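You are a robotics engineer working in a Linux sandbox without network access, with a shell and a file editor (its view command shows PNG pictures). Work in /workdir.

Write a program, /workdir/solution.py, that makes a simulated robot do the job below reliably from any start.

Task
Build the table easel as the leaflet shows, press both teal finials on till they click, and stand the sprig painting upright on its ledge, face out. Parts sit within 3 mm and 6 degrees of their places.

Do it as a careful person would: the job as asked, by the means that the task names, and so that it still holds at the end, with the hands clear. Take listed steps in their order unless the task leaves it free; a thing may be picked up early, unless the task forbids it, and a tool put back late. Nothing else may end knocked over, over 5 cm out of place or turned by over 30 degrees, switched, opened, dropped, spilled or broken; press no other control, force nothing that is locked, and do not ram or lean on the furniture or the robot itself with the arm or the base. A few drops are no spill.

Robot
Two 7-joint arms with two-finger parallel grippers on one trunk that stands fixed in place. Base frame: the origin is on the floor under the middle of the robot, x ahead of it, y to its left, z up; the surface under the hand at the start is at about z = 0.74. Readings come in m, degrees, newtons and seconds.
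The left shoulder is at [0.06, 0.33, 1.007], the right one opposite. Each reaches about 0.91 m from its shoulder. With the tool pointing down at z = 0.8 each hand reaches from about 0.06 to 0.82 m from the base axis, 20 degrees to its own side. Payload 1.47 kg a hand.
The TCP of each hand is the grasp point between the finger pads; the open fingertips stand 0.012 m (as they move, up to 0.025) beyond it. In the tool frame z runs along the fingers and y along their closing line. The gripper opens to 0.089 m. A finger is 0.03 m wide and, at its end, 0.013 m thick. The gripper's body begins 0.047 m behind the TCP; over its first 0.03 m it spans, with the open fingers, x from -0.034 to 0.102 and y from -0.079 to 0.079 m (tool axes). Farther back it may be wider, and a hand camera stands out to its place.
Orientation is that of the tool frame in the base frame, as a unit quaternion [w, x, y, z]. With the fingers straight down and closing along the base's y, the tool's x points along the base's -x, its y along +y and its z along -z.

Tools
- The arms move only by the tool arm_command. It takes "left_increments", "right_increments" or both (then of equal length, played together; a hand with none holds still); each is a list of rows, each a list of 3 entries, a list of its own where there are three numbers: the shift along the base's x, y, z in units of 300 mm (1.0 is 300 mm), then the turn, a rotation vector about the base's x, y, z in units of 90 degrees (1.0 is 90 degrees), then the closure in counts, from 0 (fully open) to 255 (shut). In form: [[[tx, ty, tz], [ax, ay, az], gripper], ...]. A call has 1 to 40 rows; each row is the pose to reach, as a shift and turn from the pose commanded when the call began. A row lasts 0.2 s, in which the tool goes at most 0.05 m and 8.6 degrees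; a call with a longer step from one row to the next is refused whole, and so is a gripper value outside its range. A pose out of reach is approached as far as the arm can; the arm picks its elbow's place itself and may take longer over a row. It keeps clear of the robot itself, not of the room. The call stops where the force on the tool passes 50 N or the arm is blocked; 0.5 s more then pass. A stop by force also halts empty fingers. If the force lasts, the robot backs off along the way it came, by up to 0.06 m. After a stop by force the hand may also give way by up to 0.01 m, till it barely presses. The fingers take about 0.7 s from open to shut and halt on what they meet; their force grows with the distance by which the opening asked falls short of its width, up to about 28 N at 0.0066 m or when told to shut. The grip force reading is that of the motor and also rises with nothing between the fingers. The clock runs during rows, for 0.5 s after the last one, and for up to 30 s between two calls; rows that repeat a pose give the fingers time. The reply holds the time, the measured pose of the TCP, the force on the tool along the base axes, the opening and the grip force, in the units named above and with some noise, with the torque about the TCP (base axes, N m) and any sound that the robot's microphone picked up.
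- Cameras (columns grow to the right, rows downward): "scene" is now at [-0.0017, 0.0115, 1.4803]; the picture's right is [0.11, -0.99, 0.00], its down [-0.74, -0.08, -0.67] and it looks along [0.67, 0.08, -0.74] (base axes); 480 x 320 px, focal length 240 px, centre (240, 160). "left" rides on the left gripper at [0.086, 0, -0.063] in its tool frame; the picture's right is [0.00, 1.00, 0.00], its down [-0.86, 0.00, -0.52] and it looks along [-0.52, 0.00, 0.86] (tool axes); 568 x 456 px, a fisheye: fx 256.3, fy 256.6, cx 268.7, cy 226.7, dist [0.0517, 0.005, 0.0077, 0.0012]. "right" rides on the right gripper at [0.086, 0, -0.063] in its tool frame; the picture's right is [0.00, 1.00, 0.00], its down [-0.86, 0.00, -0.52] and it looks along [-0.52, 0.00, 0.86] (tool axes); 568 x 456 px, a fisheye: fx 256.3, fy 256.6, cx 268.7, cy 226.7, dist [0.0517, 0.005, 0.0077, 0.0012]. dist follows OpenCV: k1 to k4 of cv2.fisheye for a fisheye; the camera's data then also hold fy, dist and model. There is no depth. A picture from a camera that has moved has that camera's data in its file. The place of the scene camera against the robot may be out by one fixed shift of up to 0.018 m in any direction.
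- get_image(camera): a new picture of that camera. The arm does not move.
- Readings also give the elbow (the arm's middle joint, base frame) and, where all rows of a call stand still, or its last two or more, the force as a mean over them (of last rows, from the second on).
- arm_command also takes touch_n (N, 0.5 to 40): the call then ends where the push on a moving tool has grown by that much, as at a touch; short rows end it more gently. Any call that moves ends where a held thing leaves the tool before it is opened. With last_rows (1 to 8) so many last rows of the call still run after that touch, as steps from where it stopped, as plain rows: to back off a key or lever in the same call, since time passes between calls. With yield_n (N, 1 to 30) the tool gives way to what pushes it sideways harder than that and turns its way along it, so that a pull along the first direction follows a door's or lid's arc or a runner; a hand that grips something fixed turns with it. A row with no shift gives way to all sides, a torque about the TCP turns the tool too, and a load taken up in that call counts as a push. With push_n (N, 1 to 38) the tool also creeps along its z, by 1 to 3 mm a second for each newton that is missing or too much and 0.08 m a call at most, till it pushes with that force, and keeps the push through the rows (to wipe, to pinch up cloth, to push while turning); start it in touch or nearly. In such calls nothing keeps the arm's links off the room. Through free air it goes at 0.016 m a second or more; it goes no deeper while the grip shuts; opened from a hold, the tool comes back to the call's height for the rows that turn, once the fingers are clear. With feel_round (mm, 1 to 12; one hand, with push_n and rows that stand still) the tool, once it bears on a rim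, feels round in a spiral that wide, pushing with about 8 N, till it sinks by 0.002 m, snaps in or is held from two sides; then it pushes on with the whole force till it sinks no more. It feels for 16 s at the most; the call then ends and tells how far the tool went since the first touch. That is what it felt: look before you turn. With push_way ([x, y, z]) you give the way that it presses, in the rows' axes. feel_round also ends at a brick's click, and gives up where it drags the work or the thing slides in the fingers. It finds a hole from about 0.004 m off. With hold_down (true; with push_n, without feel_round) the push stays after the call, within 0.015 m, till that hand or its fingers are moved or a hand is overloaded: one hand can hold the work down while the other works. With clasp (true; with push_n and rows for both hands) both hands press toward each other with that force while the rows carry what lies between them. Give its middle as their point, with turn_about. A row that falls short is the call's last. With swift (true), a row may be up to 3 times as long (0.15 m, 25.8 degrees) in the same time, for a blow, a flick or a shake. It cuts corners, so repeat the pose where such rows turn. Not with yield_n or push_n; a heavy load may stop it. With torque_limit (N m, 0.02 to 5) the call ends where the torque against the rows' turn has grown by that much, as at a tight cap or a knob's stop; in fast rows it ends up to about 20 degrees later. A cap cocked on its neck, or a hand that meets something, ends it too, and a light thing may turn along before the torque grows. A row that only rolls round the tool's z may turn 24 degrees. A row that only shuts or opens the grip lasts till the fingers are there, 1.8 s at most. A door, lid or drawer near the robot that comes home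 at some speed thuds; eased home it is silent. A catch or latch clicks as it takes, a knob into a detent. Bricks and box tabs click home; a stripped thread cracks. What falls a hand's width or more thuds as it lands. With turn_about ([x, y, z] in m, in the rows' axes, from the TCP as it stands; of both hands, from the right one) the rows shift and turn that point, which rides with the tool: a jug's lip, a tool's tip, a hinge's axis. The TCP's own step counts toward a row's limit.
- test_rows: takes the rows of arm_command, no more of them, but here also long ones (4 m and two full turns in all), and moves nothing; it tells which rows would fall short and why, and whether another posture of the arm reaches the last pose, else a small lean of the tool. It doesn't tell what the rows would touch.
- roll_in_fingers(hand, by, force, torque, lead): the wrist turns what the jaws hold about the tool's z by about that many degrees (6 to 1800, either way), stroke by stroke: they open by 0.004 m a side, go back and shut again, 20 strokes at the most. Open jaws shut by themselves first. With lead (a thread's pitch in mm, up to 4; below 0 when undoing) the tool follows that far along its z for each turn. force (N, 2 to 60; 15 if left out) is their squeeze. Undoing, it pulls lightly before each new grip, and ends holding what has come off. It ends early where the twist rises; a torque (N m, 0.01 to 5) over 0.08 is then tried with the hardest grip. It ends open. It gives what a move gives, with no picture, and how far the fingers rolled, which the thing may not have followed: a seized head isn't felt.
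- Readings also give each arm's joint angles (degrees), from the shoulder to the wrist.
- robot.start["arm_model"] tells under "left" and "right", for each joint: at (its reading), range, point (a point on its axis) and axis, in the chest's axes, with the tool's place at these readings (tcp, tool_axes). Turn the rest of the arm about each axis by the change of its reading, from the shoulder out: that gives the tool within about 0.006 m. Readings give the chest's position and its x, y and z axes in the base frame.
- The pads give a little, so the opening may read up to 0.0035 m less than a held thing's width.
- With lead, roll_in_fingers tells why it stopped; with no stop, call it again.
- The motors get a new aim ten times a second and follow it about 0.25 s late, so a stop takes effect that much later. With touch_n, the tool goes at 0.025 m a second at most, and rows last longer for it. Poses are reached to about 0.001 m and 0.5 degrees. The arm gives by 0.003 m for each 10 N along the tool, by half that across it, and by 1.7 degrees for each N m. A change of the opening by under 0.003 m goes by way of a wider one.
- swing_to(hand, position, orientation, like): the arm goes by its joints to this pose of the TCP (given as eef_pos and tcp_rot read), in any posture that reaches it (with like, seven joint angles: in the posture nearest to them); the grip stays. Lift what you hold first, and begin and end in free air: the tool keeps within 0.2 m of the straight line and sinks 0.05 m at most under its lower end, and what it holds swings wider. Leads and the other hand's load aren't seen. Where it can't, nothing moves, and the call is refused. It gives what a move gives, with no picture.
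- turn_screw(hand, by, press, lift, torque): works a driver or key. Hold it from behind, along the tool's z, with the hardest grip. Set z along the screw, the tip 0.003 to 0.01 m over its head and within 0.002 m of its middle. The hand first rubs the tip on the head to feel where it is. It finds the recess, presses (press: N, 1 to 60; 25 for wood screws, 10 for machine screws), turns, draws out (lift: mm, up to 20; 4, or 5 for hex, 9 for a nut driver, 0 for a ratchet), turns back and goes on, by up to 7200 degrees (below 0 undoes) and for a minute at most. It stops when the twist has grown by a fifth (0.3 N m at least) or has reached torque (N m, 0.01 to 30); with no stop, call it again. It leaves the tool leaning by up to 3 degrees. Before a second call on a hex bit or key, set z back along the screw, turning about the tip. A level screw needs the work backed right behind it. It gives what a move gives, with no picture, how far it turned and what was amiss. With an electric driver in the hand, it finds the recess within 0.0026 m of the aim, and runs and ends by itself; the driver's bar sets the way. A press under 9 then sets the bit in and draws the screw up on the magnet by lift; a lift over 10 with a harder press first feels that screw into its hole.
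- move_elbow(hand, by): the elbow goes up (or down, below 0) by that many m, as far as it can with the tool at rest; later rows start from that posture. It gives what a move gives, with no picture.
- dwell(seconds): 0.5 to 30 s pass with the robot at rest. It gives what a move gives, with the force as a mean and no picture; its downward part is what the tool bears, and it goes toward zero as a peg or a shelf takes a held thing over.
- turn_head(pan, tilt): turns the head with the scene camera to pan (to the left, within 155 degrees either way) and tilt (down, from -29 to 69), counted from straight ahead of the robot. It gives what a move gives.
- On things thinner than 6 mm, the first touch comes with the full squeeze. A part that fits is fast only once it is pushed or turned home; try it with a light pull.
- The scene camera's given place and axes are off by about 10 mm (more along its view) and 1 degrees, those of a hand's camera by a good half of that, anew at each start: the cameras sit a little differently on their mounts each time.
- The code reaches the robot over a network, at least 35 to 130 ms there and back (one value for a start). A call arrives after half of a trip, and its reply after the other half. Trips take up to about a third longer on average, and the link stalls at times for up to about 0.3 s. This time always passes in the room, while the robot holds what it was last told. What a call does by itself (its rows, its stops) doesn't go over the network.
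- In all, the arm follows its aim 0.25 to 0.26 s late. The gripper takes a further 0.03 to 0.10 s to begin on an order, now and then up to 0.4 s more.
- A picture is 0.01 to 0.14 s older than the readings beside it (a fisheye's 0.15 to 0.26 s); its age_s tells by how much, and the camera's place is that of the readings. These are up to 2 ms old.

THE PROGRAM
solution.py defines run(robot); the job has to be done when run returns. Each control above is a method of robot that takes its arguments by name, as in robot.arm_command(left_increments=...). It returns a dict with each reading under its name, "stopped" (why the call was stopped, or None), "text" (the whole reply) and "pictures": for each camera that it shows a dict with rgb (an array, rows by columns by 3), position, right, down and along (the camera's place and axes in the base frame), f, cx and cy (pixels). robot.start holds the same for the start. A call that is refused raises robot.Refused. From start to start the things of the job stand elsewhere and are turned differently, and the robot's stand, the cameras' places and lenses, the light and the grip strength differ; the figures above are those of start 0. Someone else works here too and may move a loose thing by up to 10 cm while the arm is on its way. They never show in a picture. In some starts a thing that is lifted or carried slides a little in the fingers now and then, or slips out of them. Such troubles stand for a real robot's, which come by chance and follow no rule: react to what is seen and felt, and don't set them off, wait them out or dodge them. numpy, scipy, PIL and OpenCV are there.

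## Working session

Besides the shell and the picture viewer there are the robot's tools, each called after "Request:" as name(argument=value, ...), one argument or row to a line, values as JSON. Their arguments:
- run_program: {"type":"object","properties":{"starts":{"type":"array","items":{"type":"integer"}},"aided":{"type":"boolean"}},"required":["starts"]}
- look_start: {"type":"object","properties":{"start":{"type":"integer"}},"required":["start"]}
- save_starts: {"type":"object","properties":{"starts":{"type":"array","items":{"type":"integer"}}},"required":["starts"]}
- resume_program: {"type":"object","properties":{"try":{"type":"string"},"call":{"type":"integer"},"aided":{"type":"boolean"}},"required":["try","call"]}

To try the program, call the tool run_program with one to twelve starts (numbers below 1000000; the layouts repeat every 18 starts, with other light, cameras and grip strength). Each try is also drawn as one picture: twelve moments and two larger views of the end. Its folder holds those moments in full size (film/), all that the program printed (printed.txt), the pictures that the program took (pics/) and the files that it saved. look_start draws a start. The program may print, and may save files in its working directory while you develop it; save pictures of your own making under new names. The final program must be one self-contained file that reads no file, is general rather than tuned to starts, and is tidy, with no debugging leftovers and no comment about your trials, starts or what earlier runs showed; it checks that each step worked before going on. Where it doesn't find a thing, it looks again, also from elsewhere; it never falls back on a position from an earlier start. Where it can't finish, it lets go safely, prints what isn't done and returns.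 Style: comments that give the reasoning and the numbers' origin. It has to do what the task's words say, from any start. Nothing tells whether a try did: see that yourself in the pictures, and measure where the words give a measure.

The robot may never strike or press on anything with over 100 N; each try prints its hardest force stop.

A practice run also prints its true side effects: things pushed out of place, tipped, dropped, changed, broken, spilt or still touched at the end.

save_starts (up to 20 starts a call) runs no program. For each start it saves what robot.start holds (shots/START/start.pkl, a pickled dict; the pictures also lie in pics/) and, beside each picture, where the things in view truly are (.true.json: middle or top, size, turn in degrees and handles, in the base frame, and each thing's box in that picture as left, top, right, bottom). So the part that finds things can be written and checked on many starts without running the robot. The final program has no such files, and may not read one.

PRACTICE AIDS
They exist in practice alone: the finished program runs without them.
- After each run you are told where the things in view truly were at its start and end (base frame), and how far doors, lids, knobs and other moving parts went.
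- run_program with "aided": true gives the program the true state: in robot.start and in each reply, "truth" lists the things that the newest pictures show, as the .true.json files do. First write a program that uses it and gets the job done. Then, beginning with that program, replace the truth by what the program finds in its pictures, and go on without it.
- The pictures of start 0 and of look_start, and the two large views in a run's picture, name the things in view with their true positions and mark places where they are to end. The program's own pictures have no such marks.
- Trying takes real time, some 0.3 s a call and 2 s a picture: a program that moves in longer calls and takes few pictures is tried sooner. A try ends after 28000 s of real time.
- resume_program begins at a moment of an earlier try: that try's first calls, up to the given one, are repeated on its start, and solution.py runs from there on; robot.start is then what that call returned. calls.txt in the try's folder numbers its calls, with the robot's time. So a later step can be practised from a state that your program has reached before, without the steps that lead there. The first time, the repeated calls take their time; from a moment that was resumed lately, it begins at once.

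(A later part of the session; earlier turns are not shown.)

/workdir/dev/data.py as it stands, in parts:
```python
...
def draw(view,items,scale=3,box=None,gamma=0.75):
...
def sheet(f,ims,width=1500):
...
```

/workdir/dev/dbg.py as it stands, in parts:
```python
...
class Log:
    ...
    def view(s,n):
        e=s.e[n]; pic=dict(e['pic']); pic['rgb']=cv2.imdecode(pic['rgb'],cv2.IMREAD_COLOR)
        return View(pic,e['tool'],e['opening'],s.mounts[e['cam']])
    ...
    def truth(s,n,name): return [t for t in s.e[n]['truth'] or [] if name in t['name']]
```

```bash
cd /workdir; grep -H -E "Trying again|Stopped|Not done" runs/0{15,16,23,24,31}*/printed.txt | cut -c1-150; cat dev/z_debug.py dev/z_nat.py dev/z_inj.py
```

```text
runs/023_start1/printed.txt:Trying again: the easel is not where it was.
runs/023_start1/printed.txt:Trying again: the left arm stopped: stopped in row 14 (left hand): the force on the tool passed its limit at 70 N (the rea
runs/023_start1/printed.txt:Trying again: the left arm stopped: stopped in row 17 (left hand): the force on the tool passed its limit at 67 N (the rea
runs/023_start1/printed.txt:Trying again: the left arm stopped: stopped in row 8 (left hand): the force on the tool passed its limit at 60 N (the read
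runs/023_start1/printed.txt:Trying again: there is no place for the finial.
runs/023_start1/printed.txt:Trying again: there is no place for the finial.
runs/023_start1/printed.txt:Trying again: there is no place for the finial.
runs/023_start1/printed.txt:Trying again: there is no place for the finial.
runs/023_start1/printed.txt:Trying again: there is no place for the finial.
runs/023_start1/printed.txt:Trying again: there is no place for the finial.
runs/023_start3/printed.txt:Trying again: the finial is gone.
runs/023_start4/printed.txt:Trying again: the left arm stopped: stopped in row 9 (left hand): the held thing left the tool; the commanded pose is now 
runs/023_start4/printed.txt:Trying again: the side has slid so that the hand has no room.
runs/023_start4/printed.txt:Trying again: there is no place for the side.
runs/023_start4/printed.txt:Trying again: there is no place for the side.
runs/023_start4/printed.txt:Trying again: there is no place for the side.
runs/023_start4/printed.txt:Trying again: there is no place for the side.
runs/023_start4/printed.txt:Trying again: there is no place for the side.
runs/023_start4/printed.txt:Trying again: there is no place for the side.
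runs/023_start4/printed.txt:Trying again: there is no place for the side.
runs/023_start4/printed.txt:Trying again: there is no place for the side.
runs/023_start4/printed.txt:Trying again: there is no place for the side.
runs/023_start4/printed.txt:Trying again: there is no place for the side.
runs/023_start4/printed.txt:Trying again: there is no place for the side.
runs/023_start4/printed.txt:Trying again: there is no place for the side.
runs/023_start4/printed.txt:Trying again: there is no place for the side.
runs/023_start4/printed.txt:Trying again: there is no place for the side.
runs/023_start4/printed.txt:Trying again: there is no place for the side.
runs/023_start4/printed.txt:Trying again: there is no place for the side.
runs/023_start4/printed.txt:Trying again: there is no place for the side.
runs/023_start4/printed.txt:Trying again: there is no place for the side.
runs/023_start4/printed.txt:Trying again: there is no place for the side.
runs/023_start4/printed.txt:Trying again: there is no place for the side.
runs/023_start4/printed.txt:Trying again: there is no place for the side.
runs/023_start4/printed.txt:Trying again: there is no place for the side.
runs/023_start4/printed.txt:Trying again: there is no place for the side.
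runs/023_start4/printed.txt:Trying again: there is no place for the side.
runs/023_start4/printed.txt:Trying again: there is no place for the side.
runs/023_start4/printed.txt:Trying again: there is no place for the side.
runs/023_start4/printed.txt:Trying again: there is no place for the side.
runs/023_start4/printed.txt:Trying again: there is no place for the side.
runs/023_start4/printed.txt:Trying again: there is no place for the side.
runs/023_start4/printed.txt:Trying again: there is no place for the side.
runs/023_start4/printed.txt:Trying again: there is no place for the side.
runs/023_start4/printed.txt:Trying again: there is no place for the side.
runs/023_start4/printed.txt:Trying again: there is no place for the side.
runs/023_start4/printed.txt:Trying again: there is no place for the side.
runs/023_start4/printed.txt:Trying again: there is no place for the side.
runs/023_start4/printed.txt:Trying again: there is no place for the side.
runs/023_start4/printed.txt:Trying again: there is no place for the side.
runs/023_start4/printed.txt:Not done: left side, right side, ledge, rail, left finial, right finial, painting.
runs/024_start18/printed.txt:Trying again: the painting has slid so that the hand has no room.
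runs/024_start18/printed.txt:Trying again: the painting has slid so that the hand has no room.
runs/024_start19/printed.txt:Trying again: injected drop.
runs/024_start19/printed.txt:Trying again: the side cannot be taken where it lies.
runs/024_start19/printed.txt:Trying again: the side cannot be taken where it lies.
runs/024_start19/printed.txt:Trying again: the side cannot be taken where it lies.
runs/024_start19/printed.txt:Stopped: the side cannot be taken where it lies.
runs/024_start19/printed.txt:Not done: left side, right side, ledge, rail, left finial, right finial, painting.
runs/024_start20/printed.txt:Trying again: injected drop.
runs/024_start20/printed.txt:Trying again: the left arm stopped: out of reach.
runs/024_start20/printed.txt:Trying again: the left arm stopped: out of reach.
runs/024_start20/printed.txt:Trying again: the left arm stopped: out of reach.
runs/024_start20/printed.txt:Stopped: the left arm stopped: out of reach.
runs/024_start20/printed.txt:Not done: ledge, rail, left finial, right finial, painting.
runs/024_start22/printed.txt:Trying again: injected drop.
runs/024_start22/printed.txt:Trying again: the ledge cannot be found.
runs/024_start23/printed.txt:Trying again: the finial is gone.
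runs/024_start24/printed.txt:Trying again: the ledge is gone.
runs/024_start24/printed.txt:Trying again: the robot refused: row 1 steps farther than a row can; nothing moved.
runs/024_start24/printed.txt:Trying again: injected drop.
runs/024_start25/printed.txt:Trying again: injected drop.
runs/024_start25/printed.txt:Trying again: the rail is gone.
runs/024_start25/printed.txt:Trying again: injected drop.
runs/024_start26/printed.txt:Trying again: injected drop.
runs/024_start26/printed.txt:Trying again: injected drop.
runs/024_start26/printed.txt:Trying again: the side has slid so that the hand has no room.
runs/024_start26/printed.txt:Trying again: the left hand met something.
runs/024_start26/printed.txt:Trying again: the side is gone.
runs/024_start26/printed.txt:Trying again: the side cannot be taken where it lies.
runs/024_start26/printed.txt:Trying again: the side cannot be taken where it lies.
runs/024_start26/printed.txt:Trying again: the side cannot be taken where it lies.
runs/024_start26/printed.txt:Stopped: the side cannot be taken where it lies.
runs/024_start26/printed.txt:Not done: right side, ledge, rail, left finial, right finial, painting.
runs/024_start28/printed.txt:Trying again: injected drop.
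runs/024_start28/printed.txt:Trying again: the side does not go into its place.
runs/024_start28/printed.txt:Trying again: injected drop.
runs/024_start28/printed.txt:Trying again: injected drop.
runs/024_start29/printed.txt:Trying again: injected drop.
runs/024_start29/printed.txt:Trying again: the finial cannot be taken where it lies.
runs/024_start29/printed.txt:Trying again: the finial cannot be taken where it lies.
runs/024_start29/printed.txt:Trying again: the finial cannot be taken where it lies.
runs/024_start29/printed.txt:Stopped: the finial cannot be taken where it lies.
runs/024_start29/printed.txt:Not done: right finial, painting.
runs/031_start30/printed.txt:Trying again: the side had to be pushed clear.
runs/031_start30/printed.txt:Trying again: the side had to be pushed clear.
runs/031_start30/printed.txt:Trying again: the rail is gone.
runs/031_start31/printed.txt:Trying again: the ledge is gone.
runs/031_start32/printed.txt:Trying again: the rail is gone.
runs/031_start34/printed.txt:Trying again: the painting had to be pushed clear.
runs/031_start34/printed.txt:Trying again: the painting cannot be taken where it lies.
runs/031_start34/printed.txt:Trying again: the painting cannot be taken where it lies.
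runs/031_start34/printed.txt:Trying again: the painting cannot be taken where it lies.
runs/031_start34/printed.txt:Stopped: the painting cannot be taken where it lies.
runs/031_start34/printed.txt:Not done: painting.
runs/031_start35/printed.txt:Trying again: the side cannot be found.
runs/031_start35/printed.txt:Stopped: the side cannot be found.
runs/031_start35/printed.txt:Not done: right side, ledge, rail, left finial, right finial, painting.
runs/031_start36/printed.txt:Trying again: the ledge is gone.


# ======== dev only
import time as _t, pickle as _pk, traceback as _tb
np.set_printoptions(precision=1,suppress=True,linewidth=200)
_SH={'easel side':SIDE,'easel ledge':LEDGE,'easel top rail':RAIL,'sprig painting':PAINTING,'teal finial':FINIAL,'easel base':BASE}
_D=dict(t0=_t.time(),truth=None,n=0,log=[],job=None,calls=0)
def _p(*a): print(f"[{_t.time()-_D['t0']:.0f}s c{_D['calls']} p{_D['n']}]",*a,flush=True)
def _err(shape,T):
    c=[t for t in _D['truth'] or [] if _SH.get(t['name']) is shape]
    if not c: return ''
    m=apply(T,shape.middle); t=min(c,key=lambda t:np.linalg.norm(m-t['centre']))
    return f"err {(m-t['centre'])*1000} yaw {(heading(T)-t['yaw']-90+90)%180-90:.1f}"
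_look=Arm.look
def look(self):
    v=_look(self); _D['truth']=self.readings.get('truth'); _D['n']+=1; v.n=_D['n']
    pic=dict(self.readings['pictures'][self.name]); pic['rgb']=cv2.imencode('.png',np.asarray(pic['rgb'],np.uint8))[1]
    w=_D['job'].world; l=_D['job'].load
    _D['log'].append(dict(n=v.n,cam=self.name,pic=pic,tool=v.tool,opening=v.opening,truth=_D['truth'],board=w.board,parts=[(p.name,p.pose,p.seat) for p in w.parts],load=l and (l.part.name,l.pose)))
    return v
Arm.look=look
def _wrap(cls,name,before=None,after=None):
    f=getattr(cls,name) if cls else globals()[name]
    def g(*a,**k):
        if before: before(*a,**k)
        r=f(*a,**k)
        if after: after(r,*a,**k)
        return r
    setattr(cls,name,g) if cls else globals().__setitem__(name,g)
_track=track
def track(shape,guess,views,others,near,far,frame=None):
    r=_track(shape,guess,views,others,near,far,frame)
    d=apply(r.pose,shape.middle)-apply(guess,shape.middle); rot=rotation_between(guess,r.pose)
    if frame is not None: d=d@frame[:3,:3]; rot=rot@frame[:3,:3]
    _p(f"    track {shape.name}{' in hand' if frame is not None else ''} s={r.support:.2f} n={r.count} d={d*1000} r={rot}",_err(shape,r.pose)); return r
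_wrap(None,'calibrate',after=lambda r,*a:_p('calibrated',round(r[1],2)))
_wrap(World,'search',after=lambda r,w,parts,*a:_p('  search',*[f"\n      {p.name} "+('LOST' if p.pose is None else f"{p.pose[:3,3]*1000} tilt {tilt(p.pose):.0f} {_err(p.shape,p.pose)}") for p in parts]))
_J=[]
_wrap(World,'judge',after=lambda r,w,p,*a,**k:_J.append(f"{r.support:.2f}"))
_wrap(World,'confirm',before=lambda *a:_J.clear(),after=lambda r,w,p,*a:_p('  confirm',p.name,r,' '.join(_J),*([f'tilt {tilt(p.pose):.0f} head {heading(p.pose):.0f}',_err(p.shape,p.pose)] if r else [])))
_wrap(Job,'do',before=lambda j,s:_p('STEP',s.name))
_wrap(Job,'grasp',before=lambda j,p,h:_p(f"  pick {p.name} {h.arm.name} at {h.tool[:3,3]*1000} lean {180-tilt(h.tool):.0f} roll {np.degrees(h.arm.chain.roll(h.tool)):.0f} grasp {h.grasp.pose[:3,3]*1000} open {h.opening*1000:.0f} cost {h.cost:.1f}"),
      after=lambda r,j,p,h:_p(f"  gripped w={h.arm.opening*1000:.1f} dq={np.degrees(h.arm.joints-h.arm.chain.natural(h.arm.tool,False)).round() if h.arm.chain.natural(h.arm.tool,False) is not None else None}"))
for _n in ('recover','let_go','audit','set_down','regrasp','tip_back','press','release','find','dislodge','push','centre'): _wrap(Job,_n,before=lambda j,*a,_n=_n,**k:_p('  '+_n))
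def _felt(r,a,target,force,**k):
    l=_D['job'].load
    if r or force!=6: _p(f"    feel {force}N -> {r} short by {(a.tool[:3,3]-target[:3,3])*1000} F={a.reading('ft_force')} {a.heard}")
_wrap(Arm,'feel',after=_felt)
def _note(reply,a,*args,**k):
    if reply.get('stopped') and 'as much as was asked' not in reply['stopped']: _p('    STOPPED',reply['stopped'],a.tool[:3,3]*1000)
    for line in reply['text'].splitlines():
        if line.startswith('heard'): _p('    '+line)
    f=a.reading('ft_force')
    if np.linalg.norm(f)>12: _p('    FORCE',f)
_wrap(Arm,'call',after=_note)
_wrap(Job,'__init__',after=lambda r,j,*a:_D.update(job=j))
class _R:
    def __init__(s,r): s._r=r
    def __getattr__(s,n):
        f=getattr(s._r,n)
        if n in('start','Refused'): return f
        def g(*a,**k):
            _D['calls']+=1
            if _t.time()-_D['t0']>_D.get('cap',1500): raise KeyboardInterrupt('dev time cap')
            return f(*a,**k)
        return g
def _restore(job,run,n):
    import glob
    d=_pk.load(open(glob.glob(f'/workdir/runs/{run}*/dbg.pkl')[0],'rb')); e=[e for e in d['log'] if e['n']==n][0]
    for a in job.arms: a.mount=d['mounts'][a.name]
    w=job.world=World(e['board'])
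    for p,(name,T,seat) in zip(w.parts,e['parts']):
        p.pose,p.seat,p.sure=T,seat,p.home is not None
        if seat is not None: p.step=min((s for s in STEPS if s.shape is p.shape),key=lambda s:distance(s.final,seat))
def _peek(tag,name='painting'):
    j=_D['job']; r=j.robot.get_image(camera=j.busy.name)
    _p('   PEEK',tag,[(t['centre'],t['yaw'],t.get('tilt')) for t in r['truth'] if name in t['name']],'tool',j.busy.tool[:3,3]*1000,'aim',j.busy.aim[:3,3]*1000,f'w {j.busy.opening*1000:.1f}')
def _truths():
    return '; '.join(f"{t['name'][-6:]} {np.round(np.array(t['centre'])*1000)} y{t['yaw']:.0f} t{t['tilt']}" for t in _D['truth'] or [] if t['name'] in _SH)
_wrap(Job,'audit',after=lambda r,j:_p('   truth:',_truths()))
# ---- injected drops
_rng=np.random.default_rng()
_D['drops']={}
_go=Job.go
def go(self,arm,goal):
    l=self.load
    if l and _D['drops'].get(l.part.name,0)>_rng.random() and not hasattr(l.part,'dropped'):
        l.part.dropped=True
        rows=along([arm.aim,*route(self.world,arm,goal,apply(l.pose,l.part.shape.skin))],0.03,7.5)[-36:]
        k=int(_rng.integers(1,len(rows)+1)); rows=(rows+rows[-1:]*3)[:k+3]; wide=int(255*(1-(l.width+0.006)/FULL_OPENING))
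        _p(f'INJECT drop of {l.part.name} at row {k}/{len(rows)}',apply(rows[k-1]@l.pose,l.part.shape.middle)*1000)
        inc=[[((T[:3,3]-arm.aim[:3,3])/0.3).tolist(),(rotation_between(arm.aim,T)/90).tolist(),255 if i<k else wide] for i,T in enumerate(rows)]
        rep=arm.call('arm_command',**{arm.name+'_increments':inc}); arm.aim=arm.tool if rep['stopped'] else rows[-1]; arm.play([arm.aim]*3)
        raise Trouble('injected drop')
    _go(self,arm,goal)
Job.go=go
_run=run
def run(robot):
    import io,sys,contextlib as cl
    real=sys.stdout; f=open('log.txt','w')
    class Tee:
        def write(s,x):
            f.write(x); f.flush()
            if any(k in x for k in ('Trying','Stopped:','Not done','is built','INJECT','Error','end, clock')): real.write(x[-110:].strip()+'\n')
        def flush(s): pass
    with cl.redirect_stdout(Tee()):
        try: _run(_R(robot))
        except BaseException: print(_tb.format_exc())
        _p('end, clock',_D['job'].readings['clock'])
    f.close()
    _pk.dump(dict(log=_D['log'],mounts={a.name:a.mount for a in _D['job'].arms}),open('dbg.pkl','wb'))
_D['cap']=2700
_D['cap']=2700
if _rng.random()<0.6: _D['drops']=dict(side=0.35,ledge=0.5,rail=0.5,finial=0.35)
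```

```bash
cd /workdir; cat dev/dry.py dev/dbg.py dev/ed.py; cat dev/z_h.py dev/z_x.py
```

```text
"""planner coverage without the simulator"""
from data import *
import json, lib_sol as S, collections
SH={'easel side':SIDE,'easel ledge':LEDGE,'easel top rail':RAIL,'sprig painting':PAINTING,'teal finial':FINIAL,'easel base':BASE}
def layout(i):
    th={}
    for f in glob.glob(f'/workdir/shots/{i}/pics/*.true.json'):
        for t in json.load(open(f))['things']: th[t['name'],tuple(t['centre'])]=t
    th=list(th.values()); p=[t for t in th if 'painting' in t['name']][0]['centre']
    w=World(shift(p[0]-0.075,p[1]+0.28,0.746)); w.base.pose=w.board@w.base.home; free=w.parts[1:]
    for t in sorted(th,key=lambda t:-t['centre'][1]):
        if t['name'] in SH and 'base' not in t['name']:
            q=[p for p in free if p.shape is SH[t['name']]][0]; free.remove(q); q.pose=level(t['centre'],t['yaw']+90)@shift(-q.shape.middle); q.sure=True
    return w
def heightmap(w,part):
    solids=w.solids(part)
    def h(P):
        z=w.ground(P)[:,2]
        for s in solids:
            m=((P[:,:2]>s.low[:2])&(P[:,:2]<s.high[:2])).all(1)
            if m.any():
                n=s.planes; num=-(P[m,:2]@n[:,:2].T+n[:,3]); up=n[:,2]>1e-6; dn=n[:,2]<-1e-6; fl=~up&~dn
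                top=(num[:,up]/n[up,2]).min(1); bot=(num[:,dn]/n[dn,2]).max(1); ok=(top>=bot)&(num[:,fl]>=0).all(1)
                zz=z[m]; zz[ok]=np.maximum(zz[ok],top[ok]); z[m]=zz
        return z
    return h
def drop(w,part,T):
    """settle from pose T: lowest middle over small tilts"""
    h=heightmap(w,part); sk=np.vstack([s.skin(3*MM) for s in part.shape.solids]); com=sk.mean(0); c=apply(T,com)
    def at(a):
        P=shift(c)@turn(np.r_[a,0],1)@shift(-c)@T; pts=apply(P,sk); return shift(0,0,(h(pts)-pts[:,2]).max())@P
    a=np.zeros(2); best=apply(at(a),com)[2]
    for step in (4,2,1,.4):
        for _ in range(10):
            o=[(apply(at(a+step*np.array([np.cos(k),np.sin(k)])),com)[2],k) for k in np.arange(12)*np.pi/6]; z,k=min(o)
            if z>best-1e-5: break
            best=z; a=a+step*np.array([np.cos(k),np.sin(k)])
    P=at(a); return P if np.linalg.norm(a)<30 and apply(P,com)[2]<0.746+0.036 else None
class R:
    class Refused(Exception): pass
class Dry(Job):
    def __init__(s,w):
        r=R(); r.start=pickle.load(open('/workdir/shots/0/start.pkl','rb')); Job.__init__(s,r); s.world=w; s.log=[]
        for a in s.arms:
            a.aim=a.rest; a.travel=(lambda *p,a=a,**k:setattr(a,'aim',p[-1])); a.grip=(lambda o,a=a:s.readings.__setitem__(a.name+'_width',o)); a.look=lambda:None; a.twist=lambda:0
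    def park(s,arm): arm.aim=arm.rest
    def straighten(s,arm): pass
    def grasp(s,part,hold):
        s.go(hold.arm,hold.tool@shift(0,0,-hold.back)); hold.arm.aim=hold.tool; hold.arm.grip(hold.grasp.width)
        s.world.put(part,None); s.load=Load(part,hold); part.held=True; s.log.append(f'pick{180-tilt(hold.tool):.0f}')
    def pick(s,part,hold): s.grasp(part,hold); hold.arm.aim=shift(0,0,LIFT)@hold.arm.aim
    def lower(s,give,entry,on_base):
        s.go(give.arm,shift(0,0,entry+HOVER)@give.tool); give.arm.aim=give.tool; s.log.append(f'put{180-tilt(give.tool):.0f}'); return give
    def release(s,o,back):
        s.load.part.held=False; s.load=None; s.busy.grip(o); s.busy.aim=s.busy.aim@shift(0,0,-back)
    def press(s,step): pass
    def tip_back(s): pass
    def audit(s): pass
    def find(s,part): part.pose=s.true; part.sure=True
World.follow=lambda *a:True; World.review=lambda *a,**k:True
def setup(i,k):
    w=layout(i)
    for step in STEPS[:k+1]:
        goal=w.base.pose@step.final; p=min((p for p in w.parts if p.shape is step.shape and p.step is None),key=lambda p:distance(p.pose,goal))
        if step is not STEPS[k]: w.adopt(p,step,goal)
    return w,p,goal
def case(i,k,seed):
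    rng=np.random.default_rng([i,k,seed]); w,p,goal=setup(i,k)
    for _ in range(200):
        a,b=apply(p.pose,p.shape.middle),apply(goal,p.shape.middle); c=a+(b-a)*rng.random()+rng.normal(size=3)*(0.06 if p.shape is not LEDGE else 0.035)
        if apply(inverse(w.board),c)[0]<-0.17 or apply(inverse(w.board),c)[0]>0.15: continue
        rests=RESTS[p.shape] if p.shape is not PAINTING else [resting(PAINTING,turn(Y,a)) for a in (90,-90)]
        T=drop(w,p,level(c,rng.random()*360 if p.shape is not PAINTING else rng.normal()*15)@rests[rng.integers(len(rests))])
        if T is not None and not(p.shape is FINIAL and w.settled(FINIAL,T) is T): p.pose=w.settled(p.shape,T); p.sure=True; return w,p
def plot(w,size=1.0,extra=()):
    im=np.full((int(460*size),int(900*size),3),255,np.uint8)
    def px(P): q=apply(inverse(w.board),P); return np.c_[450-q[:,1]*1000,230-q[:,0]*1000]*size
    for sol,col in [(w.slabs()[1],(200,220,255))]+[(s,(150,150,150)) for s in BOARD.at(w.board)[:-1]]+[(s,(180,120,60) if p.seat is not None or p is w.base else (220,40,40)) for p in w.parts if p.pose is not None for s in p.shape.at(p.pose)]+[(s,(0,160,0)) for s in extra]:
        hull=cv2.convexHull(px(sol.corners).astype(np.int32)); cv2.fillPoly(im,[hull],col); cv2.polylines(im,[hull],True,(0,0,0))
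    return im
def attempt(w,p,k):
    j=Dry(w)
    def push(hold,way,length):
        j.go(hold.arm,hold.tool@shift(0,0,-hold.back)); j.log.append('push')
        T=drop(w,p,shift(way*length)@p.pose)
        if T is None: raise Trouble('ends high')
        j.true=w.settled(p.shape,T)
    j.push=push
    def set_down(give):
        Job.set_down(j,give)
        if p.pose is None:
            T=give.part_pose; n={(LEDGE,3):1,(FINIAL,2):1}.get((p.shape,j.was),0); c=w.ground(apply(T,p.shape.middle)); j.log.append('ttip')
            j.true=min((level(c,yaw)@RESTS[p.shape][n] for yaw in range(0,360,5)),key=lambda P:misfit(p.shape,P,T)[1])
    j.set_down=set_down
    try:
        for _ in range(7):
            if p.pose is None: j.find(p)
            j.was=rest_number(p.shape,p.pose)
            with contextlib.suppress(Cramped): j.do(STEPS[k])
            if STEPS[k] not in w.open_steps(): return 'ok',j.log
        return 'loop',j.log
    except Trouble as t: return str(t),j.log
if __name__=='__main__':
    ks=[int(c) for c in sys.argv[1]]; seeds=range(int(sys.argv[2])); ims=[]
    for k in ks:
        C=collections.Counter(); t0=time.time()
        for i in range(18):
            for seed in seeds:
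                c=case(i,k,seed)
                if c is None: continue
                w,p=c; im=plot(w,0.4); T=p.pose; t1=time.time(); r,log=attempt(w,p,k); C[r if r!='ok' else 'ok '+''.join(x[1] for x in log if x[:3]!='put')]+=1
                if r!='ok':
                    print(' ',k,i,seed,r,log,(apply(T,p.shape.middle)*1000).round(),f'tilt {tilt(T):.0f} {time.time()-t1:.0f}s',flush=True); cv2.putText(im,f'{k} {i} {seed} t{tilt(T):.0f}',(2,14),0,0.5,(0,0,0)); ims.append(im)
        print(STEPS[k].name,dict(C),f'{time.time()-t0:.0f}s',flush=True)
    if ims: sheet('/tmp/dry%s.png'%sys.argv[1],ims[:24])
from data import *
class Log:
    def __init__(s,run):
        f=glob.glob(f'/workdir/runs/{run}*/dbg.pkl')[0]; d=pickle.load(open(f,'rb')); s.mounts=d['mounts']; s.e={e['n']:e for e in d['log']}
    def view(s,n):
        e=s.e[n]; pic=dict(e['pic']); pic['rgb']=cv2.imdecode(pic['rgb'],cv2.IMREAD_COLOR)
        return View(pic,e['tool'],e['opening'],s.mounts[e['cam']])
    def world(s,n):
        e=s.e[n]; w=World(e['board'])
        for p,(name,T,seat) in zip(w.parts,e['parts']): p.pose,p.seat=T,seat
        return w
    def truth(s,n,name): return [t for t in s.e[n]['truth'] or [] if name in t['name']]
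def sub(f,a,b,n=1):
    f='/workdir/src/'+{'a':'a_geom.py','b':'b_view.py','c':'c_arm.py','d':'d_see.py','e':'e_world.py','f':'f_plan.py','g':'g_job.py'}.get(f,f)
    s=open(f).read(); assert a in s,(f,a); assert n!=1 or s.count(a)==1,(f,a,s.count(a)); open(f,'w').write(s.replace(a,b))

np.set_printoptions(precision=1,suppress=True,linewidth=200)
_SH={'easel side':SIDE,'easel ledge':LEDGE,'easel top rail':RAIL,'sprig painting':PAINTING,'teal finial':FINIAL,'easel base':BASE}
def _world(truth):
    b=[t for t in truth if t['name']=='easel base'][0]['centre']
    w=World(shift(b[0]+0.06,b[1],0.746)); free=list(w.parts)
    for t in sorted(truth,key=lambda t:-t['centre'][1]):
        if t['name'] in _SH:
            p=[p for p in free if p.shape is _SH[t['name']]][0]; free.remove(p)
            p.pose=level(t['centre'],t['yaw']+90)@shift(-p.shape.middle); p.sure=True
    return w
def _pk(job,tag,name='painting'):
    r=job.robot.get_image(camera='scene'); a=job.busy
    o=[t for t in r['truth'] if name in t['name']]
    print(tag,[(np.array(t['centre'])*1000,t['yaw'],t.get('tilt')) for t in o],'tool',a.tool[:3,3]*1000,'aim',a.aim[:3,3]*1000,'F',a.reading('ft_force'),f'w {a.opening*1000:.1f}',flush=True)
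    return o[0] if o else None
def run(robot):
    job=Job(robot); a=job.busy=job.arms[1]
    w=job.world=_world(robot.start['truth']); job.unfold(a); job.sight=lambda *a:None
    p=[p for p in w.parts if p.shape is PAINTING][0]; p.pose=w.board@p.home
    yaw=25 if w.base.pose[1,3]>0.12 else 0
    def mean(tag): r=robot.dwell(seconds=3); print(tag,r.get('right_mean force'),r['right_ft_force'])
    def lay(T):
        holds=transfer([(a,g) for g in GRASPS[PAINTING]],Spot(w,p,p.pose),Spot(w,p,T))
        job.pick(p,holds[0]); job.go(a,shift(0,0,0.02)@holds[1].tool); a.travel(holds[1].tool,step=0.005); job.release(0.07,0.05)
    lay(w.base.pose@shift(0.062 if not yaw else 0.09,-0.30,-0.016)@turn(Z,yaw)@turn(Y,-14))
    for n in range(2):
        a.travel(shift(0,0,0.95-a.aim[2,3])@a.aim)
        t=_pk(job,'lying'); c=np.array(t['centre']); F=level((c[0],c[1],0.746),t['yaw']+90)
        if abs(t['tilt']-90)<80: break
        way=max((F[:3,:3]@turn(Z,k)[:3,0] for k in range(0,360,90)),key=lambda v:v[0])
        if n==0:
            side=np.cross(Z,way); goal=apply(w.board,(0.058,-0.28,0)); print('off',(goal-c)@side)
        h=6*MM; L=0.102; th=0.012; wd=0.05
        T=level(np.r_[c[:2],0.746+h+tip_reach(wd)]-way*(0.051+0.015+0.008),np.degrees(np.arctan2(way[1],way[0])))@FINGERS_DOWN
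        T=min((T,T@turn(Z,180)),key=lambda T:abs(a.chain.roll(T)))
        a.grip(wd); job.go(a,shift(0,0,0.04)@T); a.creep(T); a.settle(T,0.6*MM); _pk(job,'beside')
        P=F@shift(0,0,0.006)@turn(Y,90)@shift(-PAINTING.middle); gap=next((d for d in np.arange(0,0.2,0.0005) if clearance(apply(P,PAINTING.skin)+way*d,BOARD.at(w.board))<0),0); print('gap',gap)
        goal=shift(way*(gap+0.008))@a.aim
        a.travel(shift(-way*0.002)@goal,step=0.004); _pk(job,'near'); 
        def arc(g):
            g=np.radians(g); return -way*((th-h)*np.sin(g)+L*np.cos(g)-L)+Z*(L*np.sin(g)+h*np.cos(g)-h)
        if n==0:
            a.play([a.aim]*10,push_n=2,push_way=way.tolist(),hold_down=True); print(job.readings['right_mean force']); _pk(job,'pressed')
            for g0,g1 in ((0,12),(12,30),(30,60),(60,80),(80,90),(90,96)):
                g=np.radians((g0+g1)/2)
                rows=[shift(arc(x)-arc(g0))@a.aim for x in np.linspace(g0,g1,12)]; rows+=rows[-1:]*3
                print(a.play(rows,push_n=2,push_way=(way*np.cos(g)-Z*np.sin(g)).tolist(),hold_down=True),job.readings['right_mean force']); _pk(job,f'at {g1}')
        else:
            rows=[a.aim]*8+[shift(arc(g))@a.aim for g in 96*np.linspace(0,1,31)[1:]**1.3]; rows+=rows[-1:]*2
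            print(a.play(rows,push_n=1.5,push_way=unit(way-0.6*Z).tolist())); print(job.readings['right_mean force']); _pk(job,'up')
        a.aim=a.tool; a.travel(shift(0,0,0.03)@a.aim,step=0.005); t=_pk(job,'off')
        if abs(t['tilt']-90)<10 and n==0:
            c=np.array(t['centre']); a.travel(shift(way*0.06)@a.aim); a.travel(shift(0,0,-0.045)@a.aim); a.travel(shift(-way*0.085)@a.aim,step=0.01)
```

```bash
cd /workdir; cat dev/data.py dev/norm.py; python3 -c "
import cv2; print(cv2.__version__, hasattr(cv2,'createLineSegmentDetector')); cv2.createLineSegmentDetector()"; grep -n -E "STOPPED|INJECT|search|LOST|truth" runs/031_start35/log.txt | cut -c1-260 | tail -30; ls runs/024_start22
```

```text
import sys,pickle,glob,time,os
sys.path.insert(0,'/workdir')
import numpy as np
np.set_printoptions(precision=2,suppress=True,linewidth=170)
src=''.join(open(f).read() for f in sorted(glob.glob('/workdir/src/*.py')))
open('/tmp/lib_sol.py','w').write(src); sys.path.insert(0,'/tmp')
from lib_sol import *
LOGS=sorted(glob.glob('/workdir/runs/01[56]*/log.pkl'))
def views(f,cam,tag=None,mount=None):
    return [View(e['pic'],e['tool'],e['opening'] or FULL_OPENING,mount) for e in pickle.load(open(f,'rb')) if e['cam']==cam and tag in (None,e['tag'])]
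def truth(f):
    out={}
    for e in pickle.load(open(f,'rb')):
        for t in e['truth'] or []:
            out[(t['name'],round(t['centre'][0],2),round(t['centre'][1],2))]=t
    return list(out.values())
def true_poses(f):
    out=[]
    for t in truth(f):
        c=np.array(t['centre']); n=t['name']
        sh={'easel side':SIDE,'easel ledge':LEDGE,'easel top rail':RAIL,'sprig painting':PAINTING,'teal finial':FINIAL,'easel base':BASE}.get(n)
        if n=='blue project board': out.append((BOARD,shift(c[0],c[1],0.746)))
        if sh: out.append((sh,level(c,t['yaw']+90)@shift(-sh.middle)))
    return out
def draw(view,items,scale=3,box=None,gamma=0.75):
    im=(255*(np.clip(view.rgb,0,255)/255)**gamma).astype(np.uint8)
    im=cv2.resize(im,None,fx=scale,fy=scale,interpolation=cv2.INTER_CUBIC); allp=[]
    for sh,T in items:
        for v,p,t in visible_edges(sh,T,[view],[s for o,P in items if P is not T for s in o.at(P)]):
            uv=(view.project(apply(T,p))+0.5)*scale-0.5; allp.append(uv)
            for u in uv: cv2.circle(im,tuple(int(x) for x in np.rint(u*16)),12,(0,255,0),-1,cv2.LINE_AA,4)
    if box=='auto' and allp:
        a=allp[0]; l=np.maximum(a.min(0)-15*scale,0).astype(int); h=(a.max(0)+15*scale).astype(int); im=im[l[1]:h[1],l[0]:h[0]]
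    elif box is not None and box!='auto': im=im[box[1]*scale:box[3]*scale,box[0]*scale:box[2]*scale]
    return im
def sheet(f,ims,width=1500):
    rows=[[]]
    for im in ims:
        if sum(i.shape[1]+4 for i in rows[-1])+im.shape[1]>width and rows[-1]: rows.append([])
        rows[-1].append(im)
    R=[]
    for r in rows:
        h=max(i.shape[0] for i in r); R.append(np.hstack([np.pad(i,((0,h-i.shape[0]+4),(0,4),(0,0))) for i in r]))
    w=max(r.shape[1] for r in R)
    cv2.imwrite(f,np.vstack([np.pad(r,((0,0),(0,w-r.shape[1]),(0,0))) for r in R])[:,:,::-1])
from dry import *
for i in [int(a) for a in sys.argv[1:]] or range(18):
    w=layout(i); j=Dry(w); t0=time.time(); out=[]
    for step in STEPS:
        j.log=[]
        try: j.do(step); out.append(' '.join(j.log)+(' !OPEN' if step in w.open_steps() else ''))
        except Trouble as t: out.append('!'+str(t)+str(j.log)); break
    print(i,' | '.join(out).replace('pick','').replace(' put','>'),f'{time.time()-t0:.0f}s',flush=True)
4.12.0 True
3:[205s c38 p14]   search 
17:[280s c49 p16]     STOPPED stopped in row 10 (left hand): the held thing left the tool; the commanded pose is now the measured one [555.4 190.9 938.7]
23:[327s c58 p19]    truth: l side [671. 267. 787.] y-90 t94; l side [532. -40. 841.] y-90 t0;  ledge [623. 445. 756.] y117 t0; p rail [720. 148. 752.] y104 t0; inting [ 667. -130.  801.] y-90 t90; finial [418. 201. 751.] y124 t0; finial [ 589. -107.  757.] y2
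25:[380s c64 p22]   search 
26:      side LOST
27:[554s c96 p36]   search 
28:      side LOST
29:[617s c104 p39]   search 
30:      side LOST
31:[765s c134 p53]   search 
32:      side LOST
33:[838s c143 p56]   search 
34:      side LOST
50:[1041s c195 p75]   search 
51:      side LOST
52:[1162s c225 p89]   search 
53:      side LOST
59:[1203s c231 p92]    truth: l side [671. 267. 787.] y-90 t94; l side [531. 192. 843.] y-90 t0;  ledge [623. 445. 756.] y117 t0; p rail [720. 148. 752.] y104 t0; inting [ 667. -130.  801.] y-90 t90; finial [418. 201. 751.] y124 t0; finial [ 589. -107.  757.] 
62:[1323s c261 p106]   search 
63:      side LOST
64:[1446s c291 p120]   search 
65:      side LOST
calls.txt
dbg.pkl
film.png
log.txt
printed.txt
solution.py
```

```bash
cd /workdir; cat > /tmp/v1.py <<'E'
import sys; sys.path.insert(0,'/workdir/dev')
from dbg import *
ims=[]
L=Log('031_start35')
for n in (20,21,22): ims.append(draw(L.view(n),[],scale=1))
print(L.truth(21,'side'))
L=Log('031_start34')
ks=sorted(L.e); print(ks[-1])
sheet('/tmp/a.png',ims,1720)
E
python3 /tmp/v1.py; grep -n -E "STOPPED|INJECT|search|LOST|truth|confirm" runs/031_start34/log.txt | cut -c1-330 | tail -14;  grep -n -E "STOPPED|INJECT|search|LOST|truth|confirm" runs/024_start22/log.txt | cut -c1-330 | tail -14
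```

```text
[{'name': 'easel side', 'centre': [0.671, 0.267, 0.787], 'size': [0.012, 0.091, 0.182], 'yaw': -90.0, 'tilt': 94, 'foot_top_z': [0.736, 0.839]}, {'name': 'easel side', 'centre': [0.532, -0.04, 0.841], 'size': [0.012, 0.091, 0.182], 'yaw': -90.0, 'tilt': 0, 'foot_top_z': [0.75, 0.932]}]
71
40:[454s c82 p25]   confirm ledge True 0.76 0.57 0.31 0.44 0.53 0.53 0.34 0.34 tilt 0 head 45 err [ 0.5 -0.4 -0.3] yaw 0.2
53:[551s c101 p30]   confirm rail True 0.94 0.44 tilt 0 head 164 err [-0.5 -0.4 -0.8] yaw 0.1
66:[636s c118 p35]   confirm finial True 0.60 0.40 0.32 0.30 0.35 0.32 0.31 0.33 0.37 0.38 tilt 0 head 82 err [-0.1  0.5 -0.3] yaw 54.3
81:[718s c136 p40]   confirm finial True 0.63 0.39 0.45 0.39 0.33 0.44 0.45 0.39 0.27 0.42 tilt 0 head -144 err [-0.5 -0.  -0.3] yaw 19.1
99:[841s c165 p46]     STOPPED stopped in row 17 (right hand): the held thing left the tool; the commanded pose is now the measured one [421.   -6.9 937.6]
111:[912s c176 p49]    truth: l side [531.  42. 843.] y-90 t0; l side [531. -42. 843.] y-90 t0;  ledge [500.   0. 797.] y-90 t0; p rail [555.   0. 920.] y90 t0; inting [ 497. -127.  769.] y-89 t1; finial [556. -42. 938.] y26 t0; finial [556.  42. 938.] y-84 t0; l base [532.   0. 755.] y-90 t0
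113:[957s c182 p52]   search 
115:[985s c186 p54]   confirm painting True 0.80 tilt 90 head 102 err [ 0.6 -0.2  0.6] yaw -79.4
132:[1044s c199 p57]    truth: l side [531.  42. 843.] y-90 t0; l side [531. -42. 843.] y-90 t0;  ledge [500.   1. 797.] y-90 t0; p rail [555.   1. 920.] y90 t0; inting [ 468. -118.  767.] y-101 t19; finial [556. -41. 938.] y26 t0; finial [556.  42. 938.] y-84 t0; l base [532.   0. 755.] y-90 t0
134:[1085s c205 p60]   search 
136:[1114s c209 p62]   confirm painting True 0.79 tilt 83 head 9 err [-0.7 -0.2  0.4] yaw 20.1
150:[1156s c215 p65]    truth: l side [531.  42. 843.] y-90 t0; l side [531. -42. 843.] y-90 t0;  ledge [500.   1. 797.] y-90 t0; p rail [555.   1. 920.] y90 t0; inting [ 468. -118.  767.] y-101 t19; finial [556. -41. 938.] y26 t0; finial [556.  42. 938.] y-84 t0; l base [532.   0. 755.] y-90 t0
164:[1194s c221 p68]    truth: l side [531.  42. 843.] y-90 t0; l side [531. -42. 843.] y-90 t0;  ledge [500.   1. 797.] y-90 t0; p rail [555.   1. 920.] y90 t0; inting [ 468. -118.  767.] y-101 t19; finial [556. -41. 938.] y26 t0; finial [556.  42. 938.] y-84 t0; l base [532.   0. 755.] y-90 t0
178:[1238s c227 p71]    truth: l side [531.  42. 843.] y-90 t0; l side [531. -42. 843.] y-90 t0;  ledge [500.   1. 797.] y-90 t0; p rail [555.   1. 920.] y90 t0; inting [ 468. -118.  767.] y-101 t19; finial [556. -41. 938.] y26 t0; finial [556.  42. 938.] y-84 t0; l base [532.   0. 755.] y-90 t0
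61:[888s c141 p48]   search 
62:      ledge LOST
63:[944s c147 p51]   search 
64:      ledge LOST
65:[1083s c176 p65]   search 
66:      ledge LOST
67:[1138s c182 p68]   search 
68:      ledge LOST
71:[1267s c211 p82]   search 
72:      ledge LOST
73:[1400s c241 p96]   search 
74:      ledge LOST
81:[1448s c247 p99]    truth: l side [431.  -8. 843.] y-90 t0; l side [432. -92. 843.] y-89 t0;  ledge [316. 127.   7.] y-175 t155; p rail [628. 192. 752.] y97 t0; inting [ 567. -330.  801.] y-90 t90; finial [497. 212. 757.] y-106 t0; finial [ 352. -385.  757.] y23 t0; l base [432. -50. 755.] y-90 t0
108:    v=_look(self); _D['truth']=self.readings.get('truth'); _D['n']+=1; v.n=_D['n']
```

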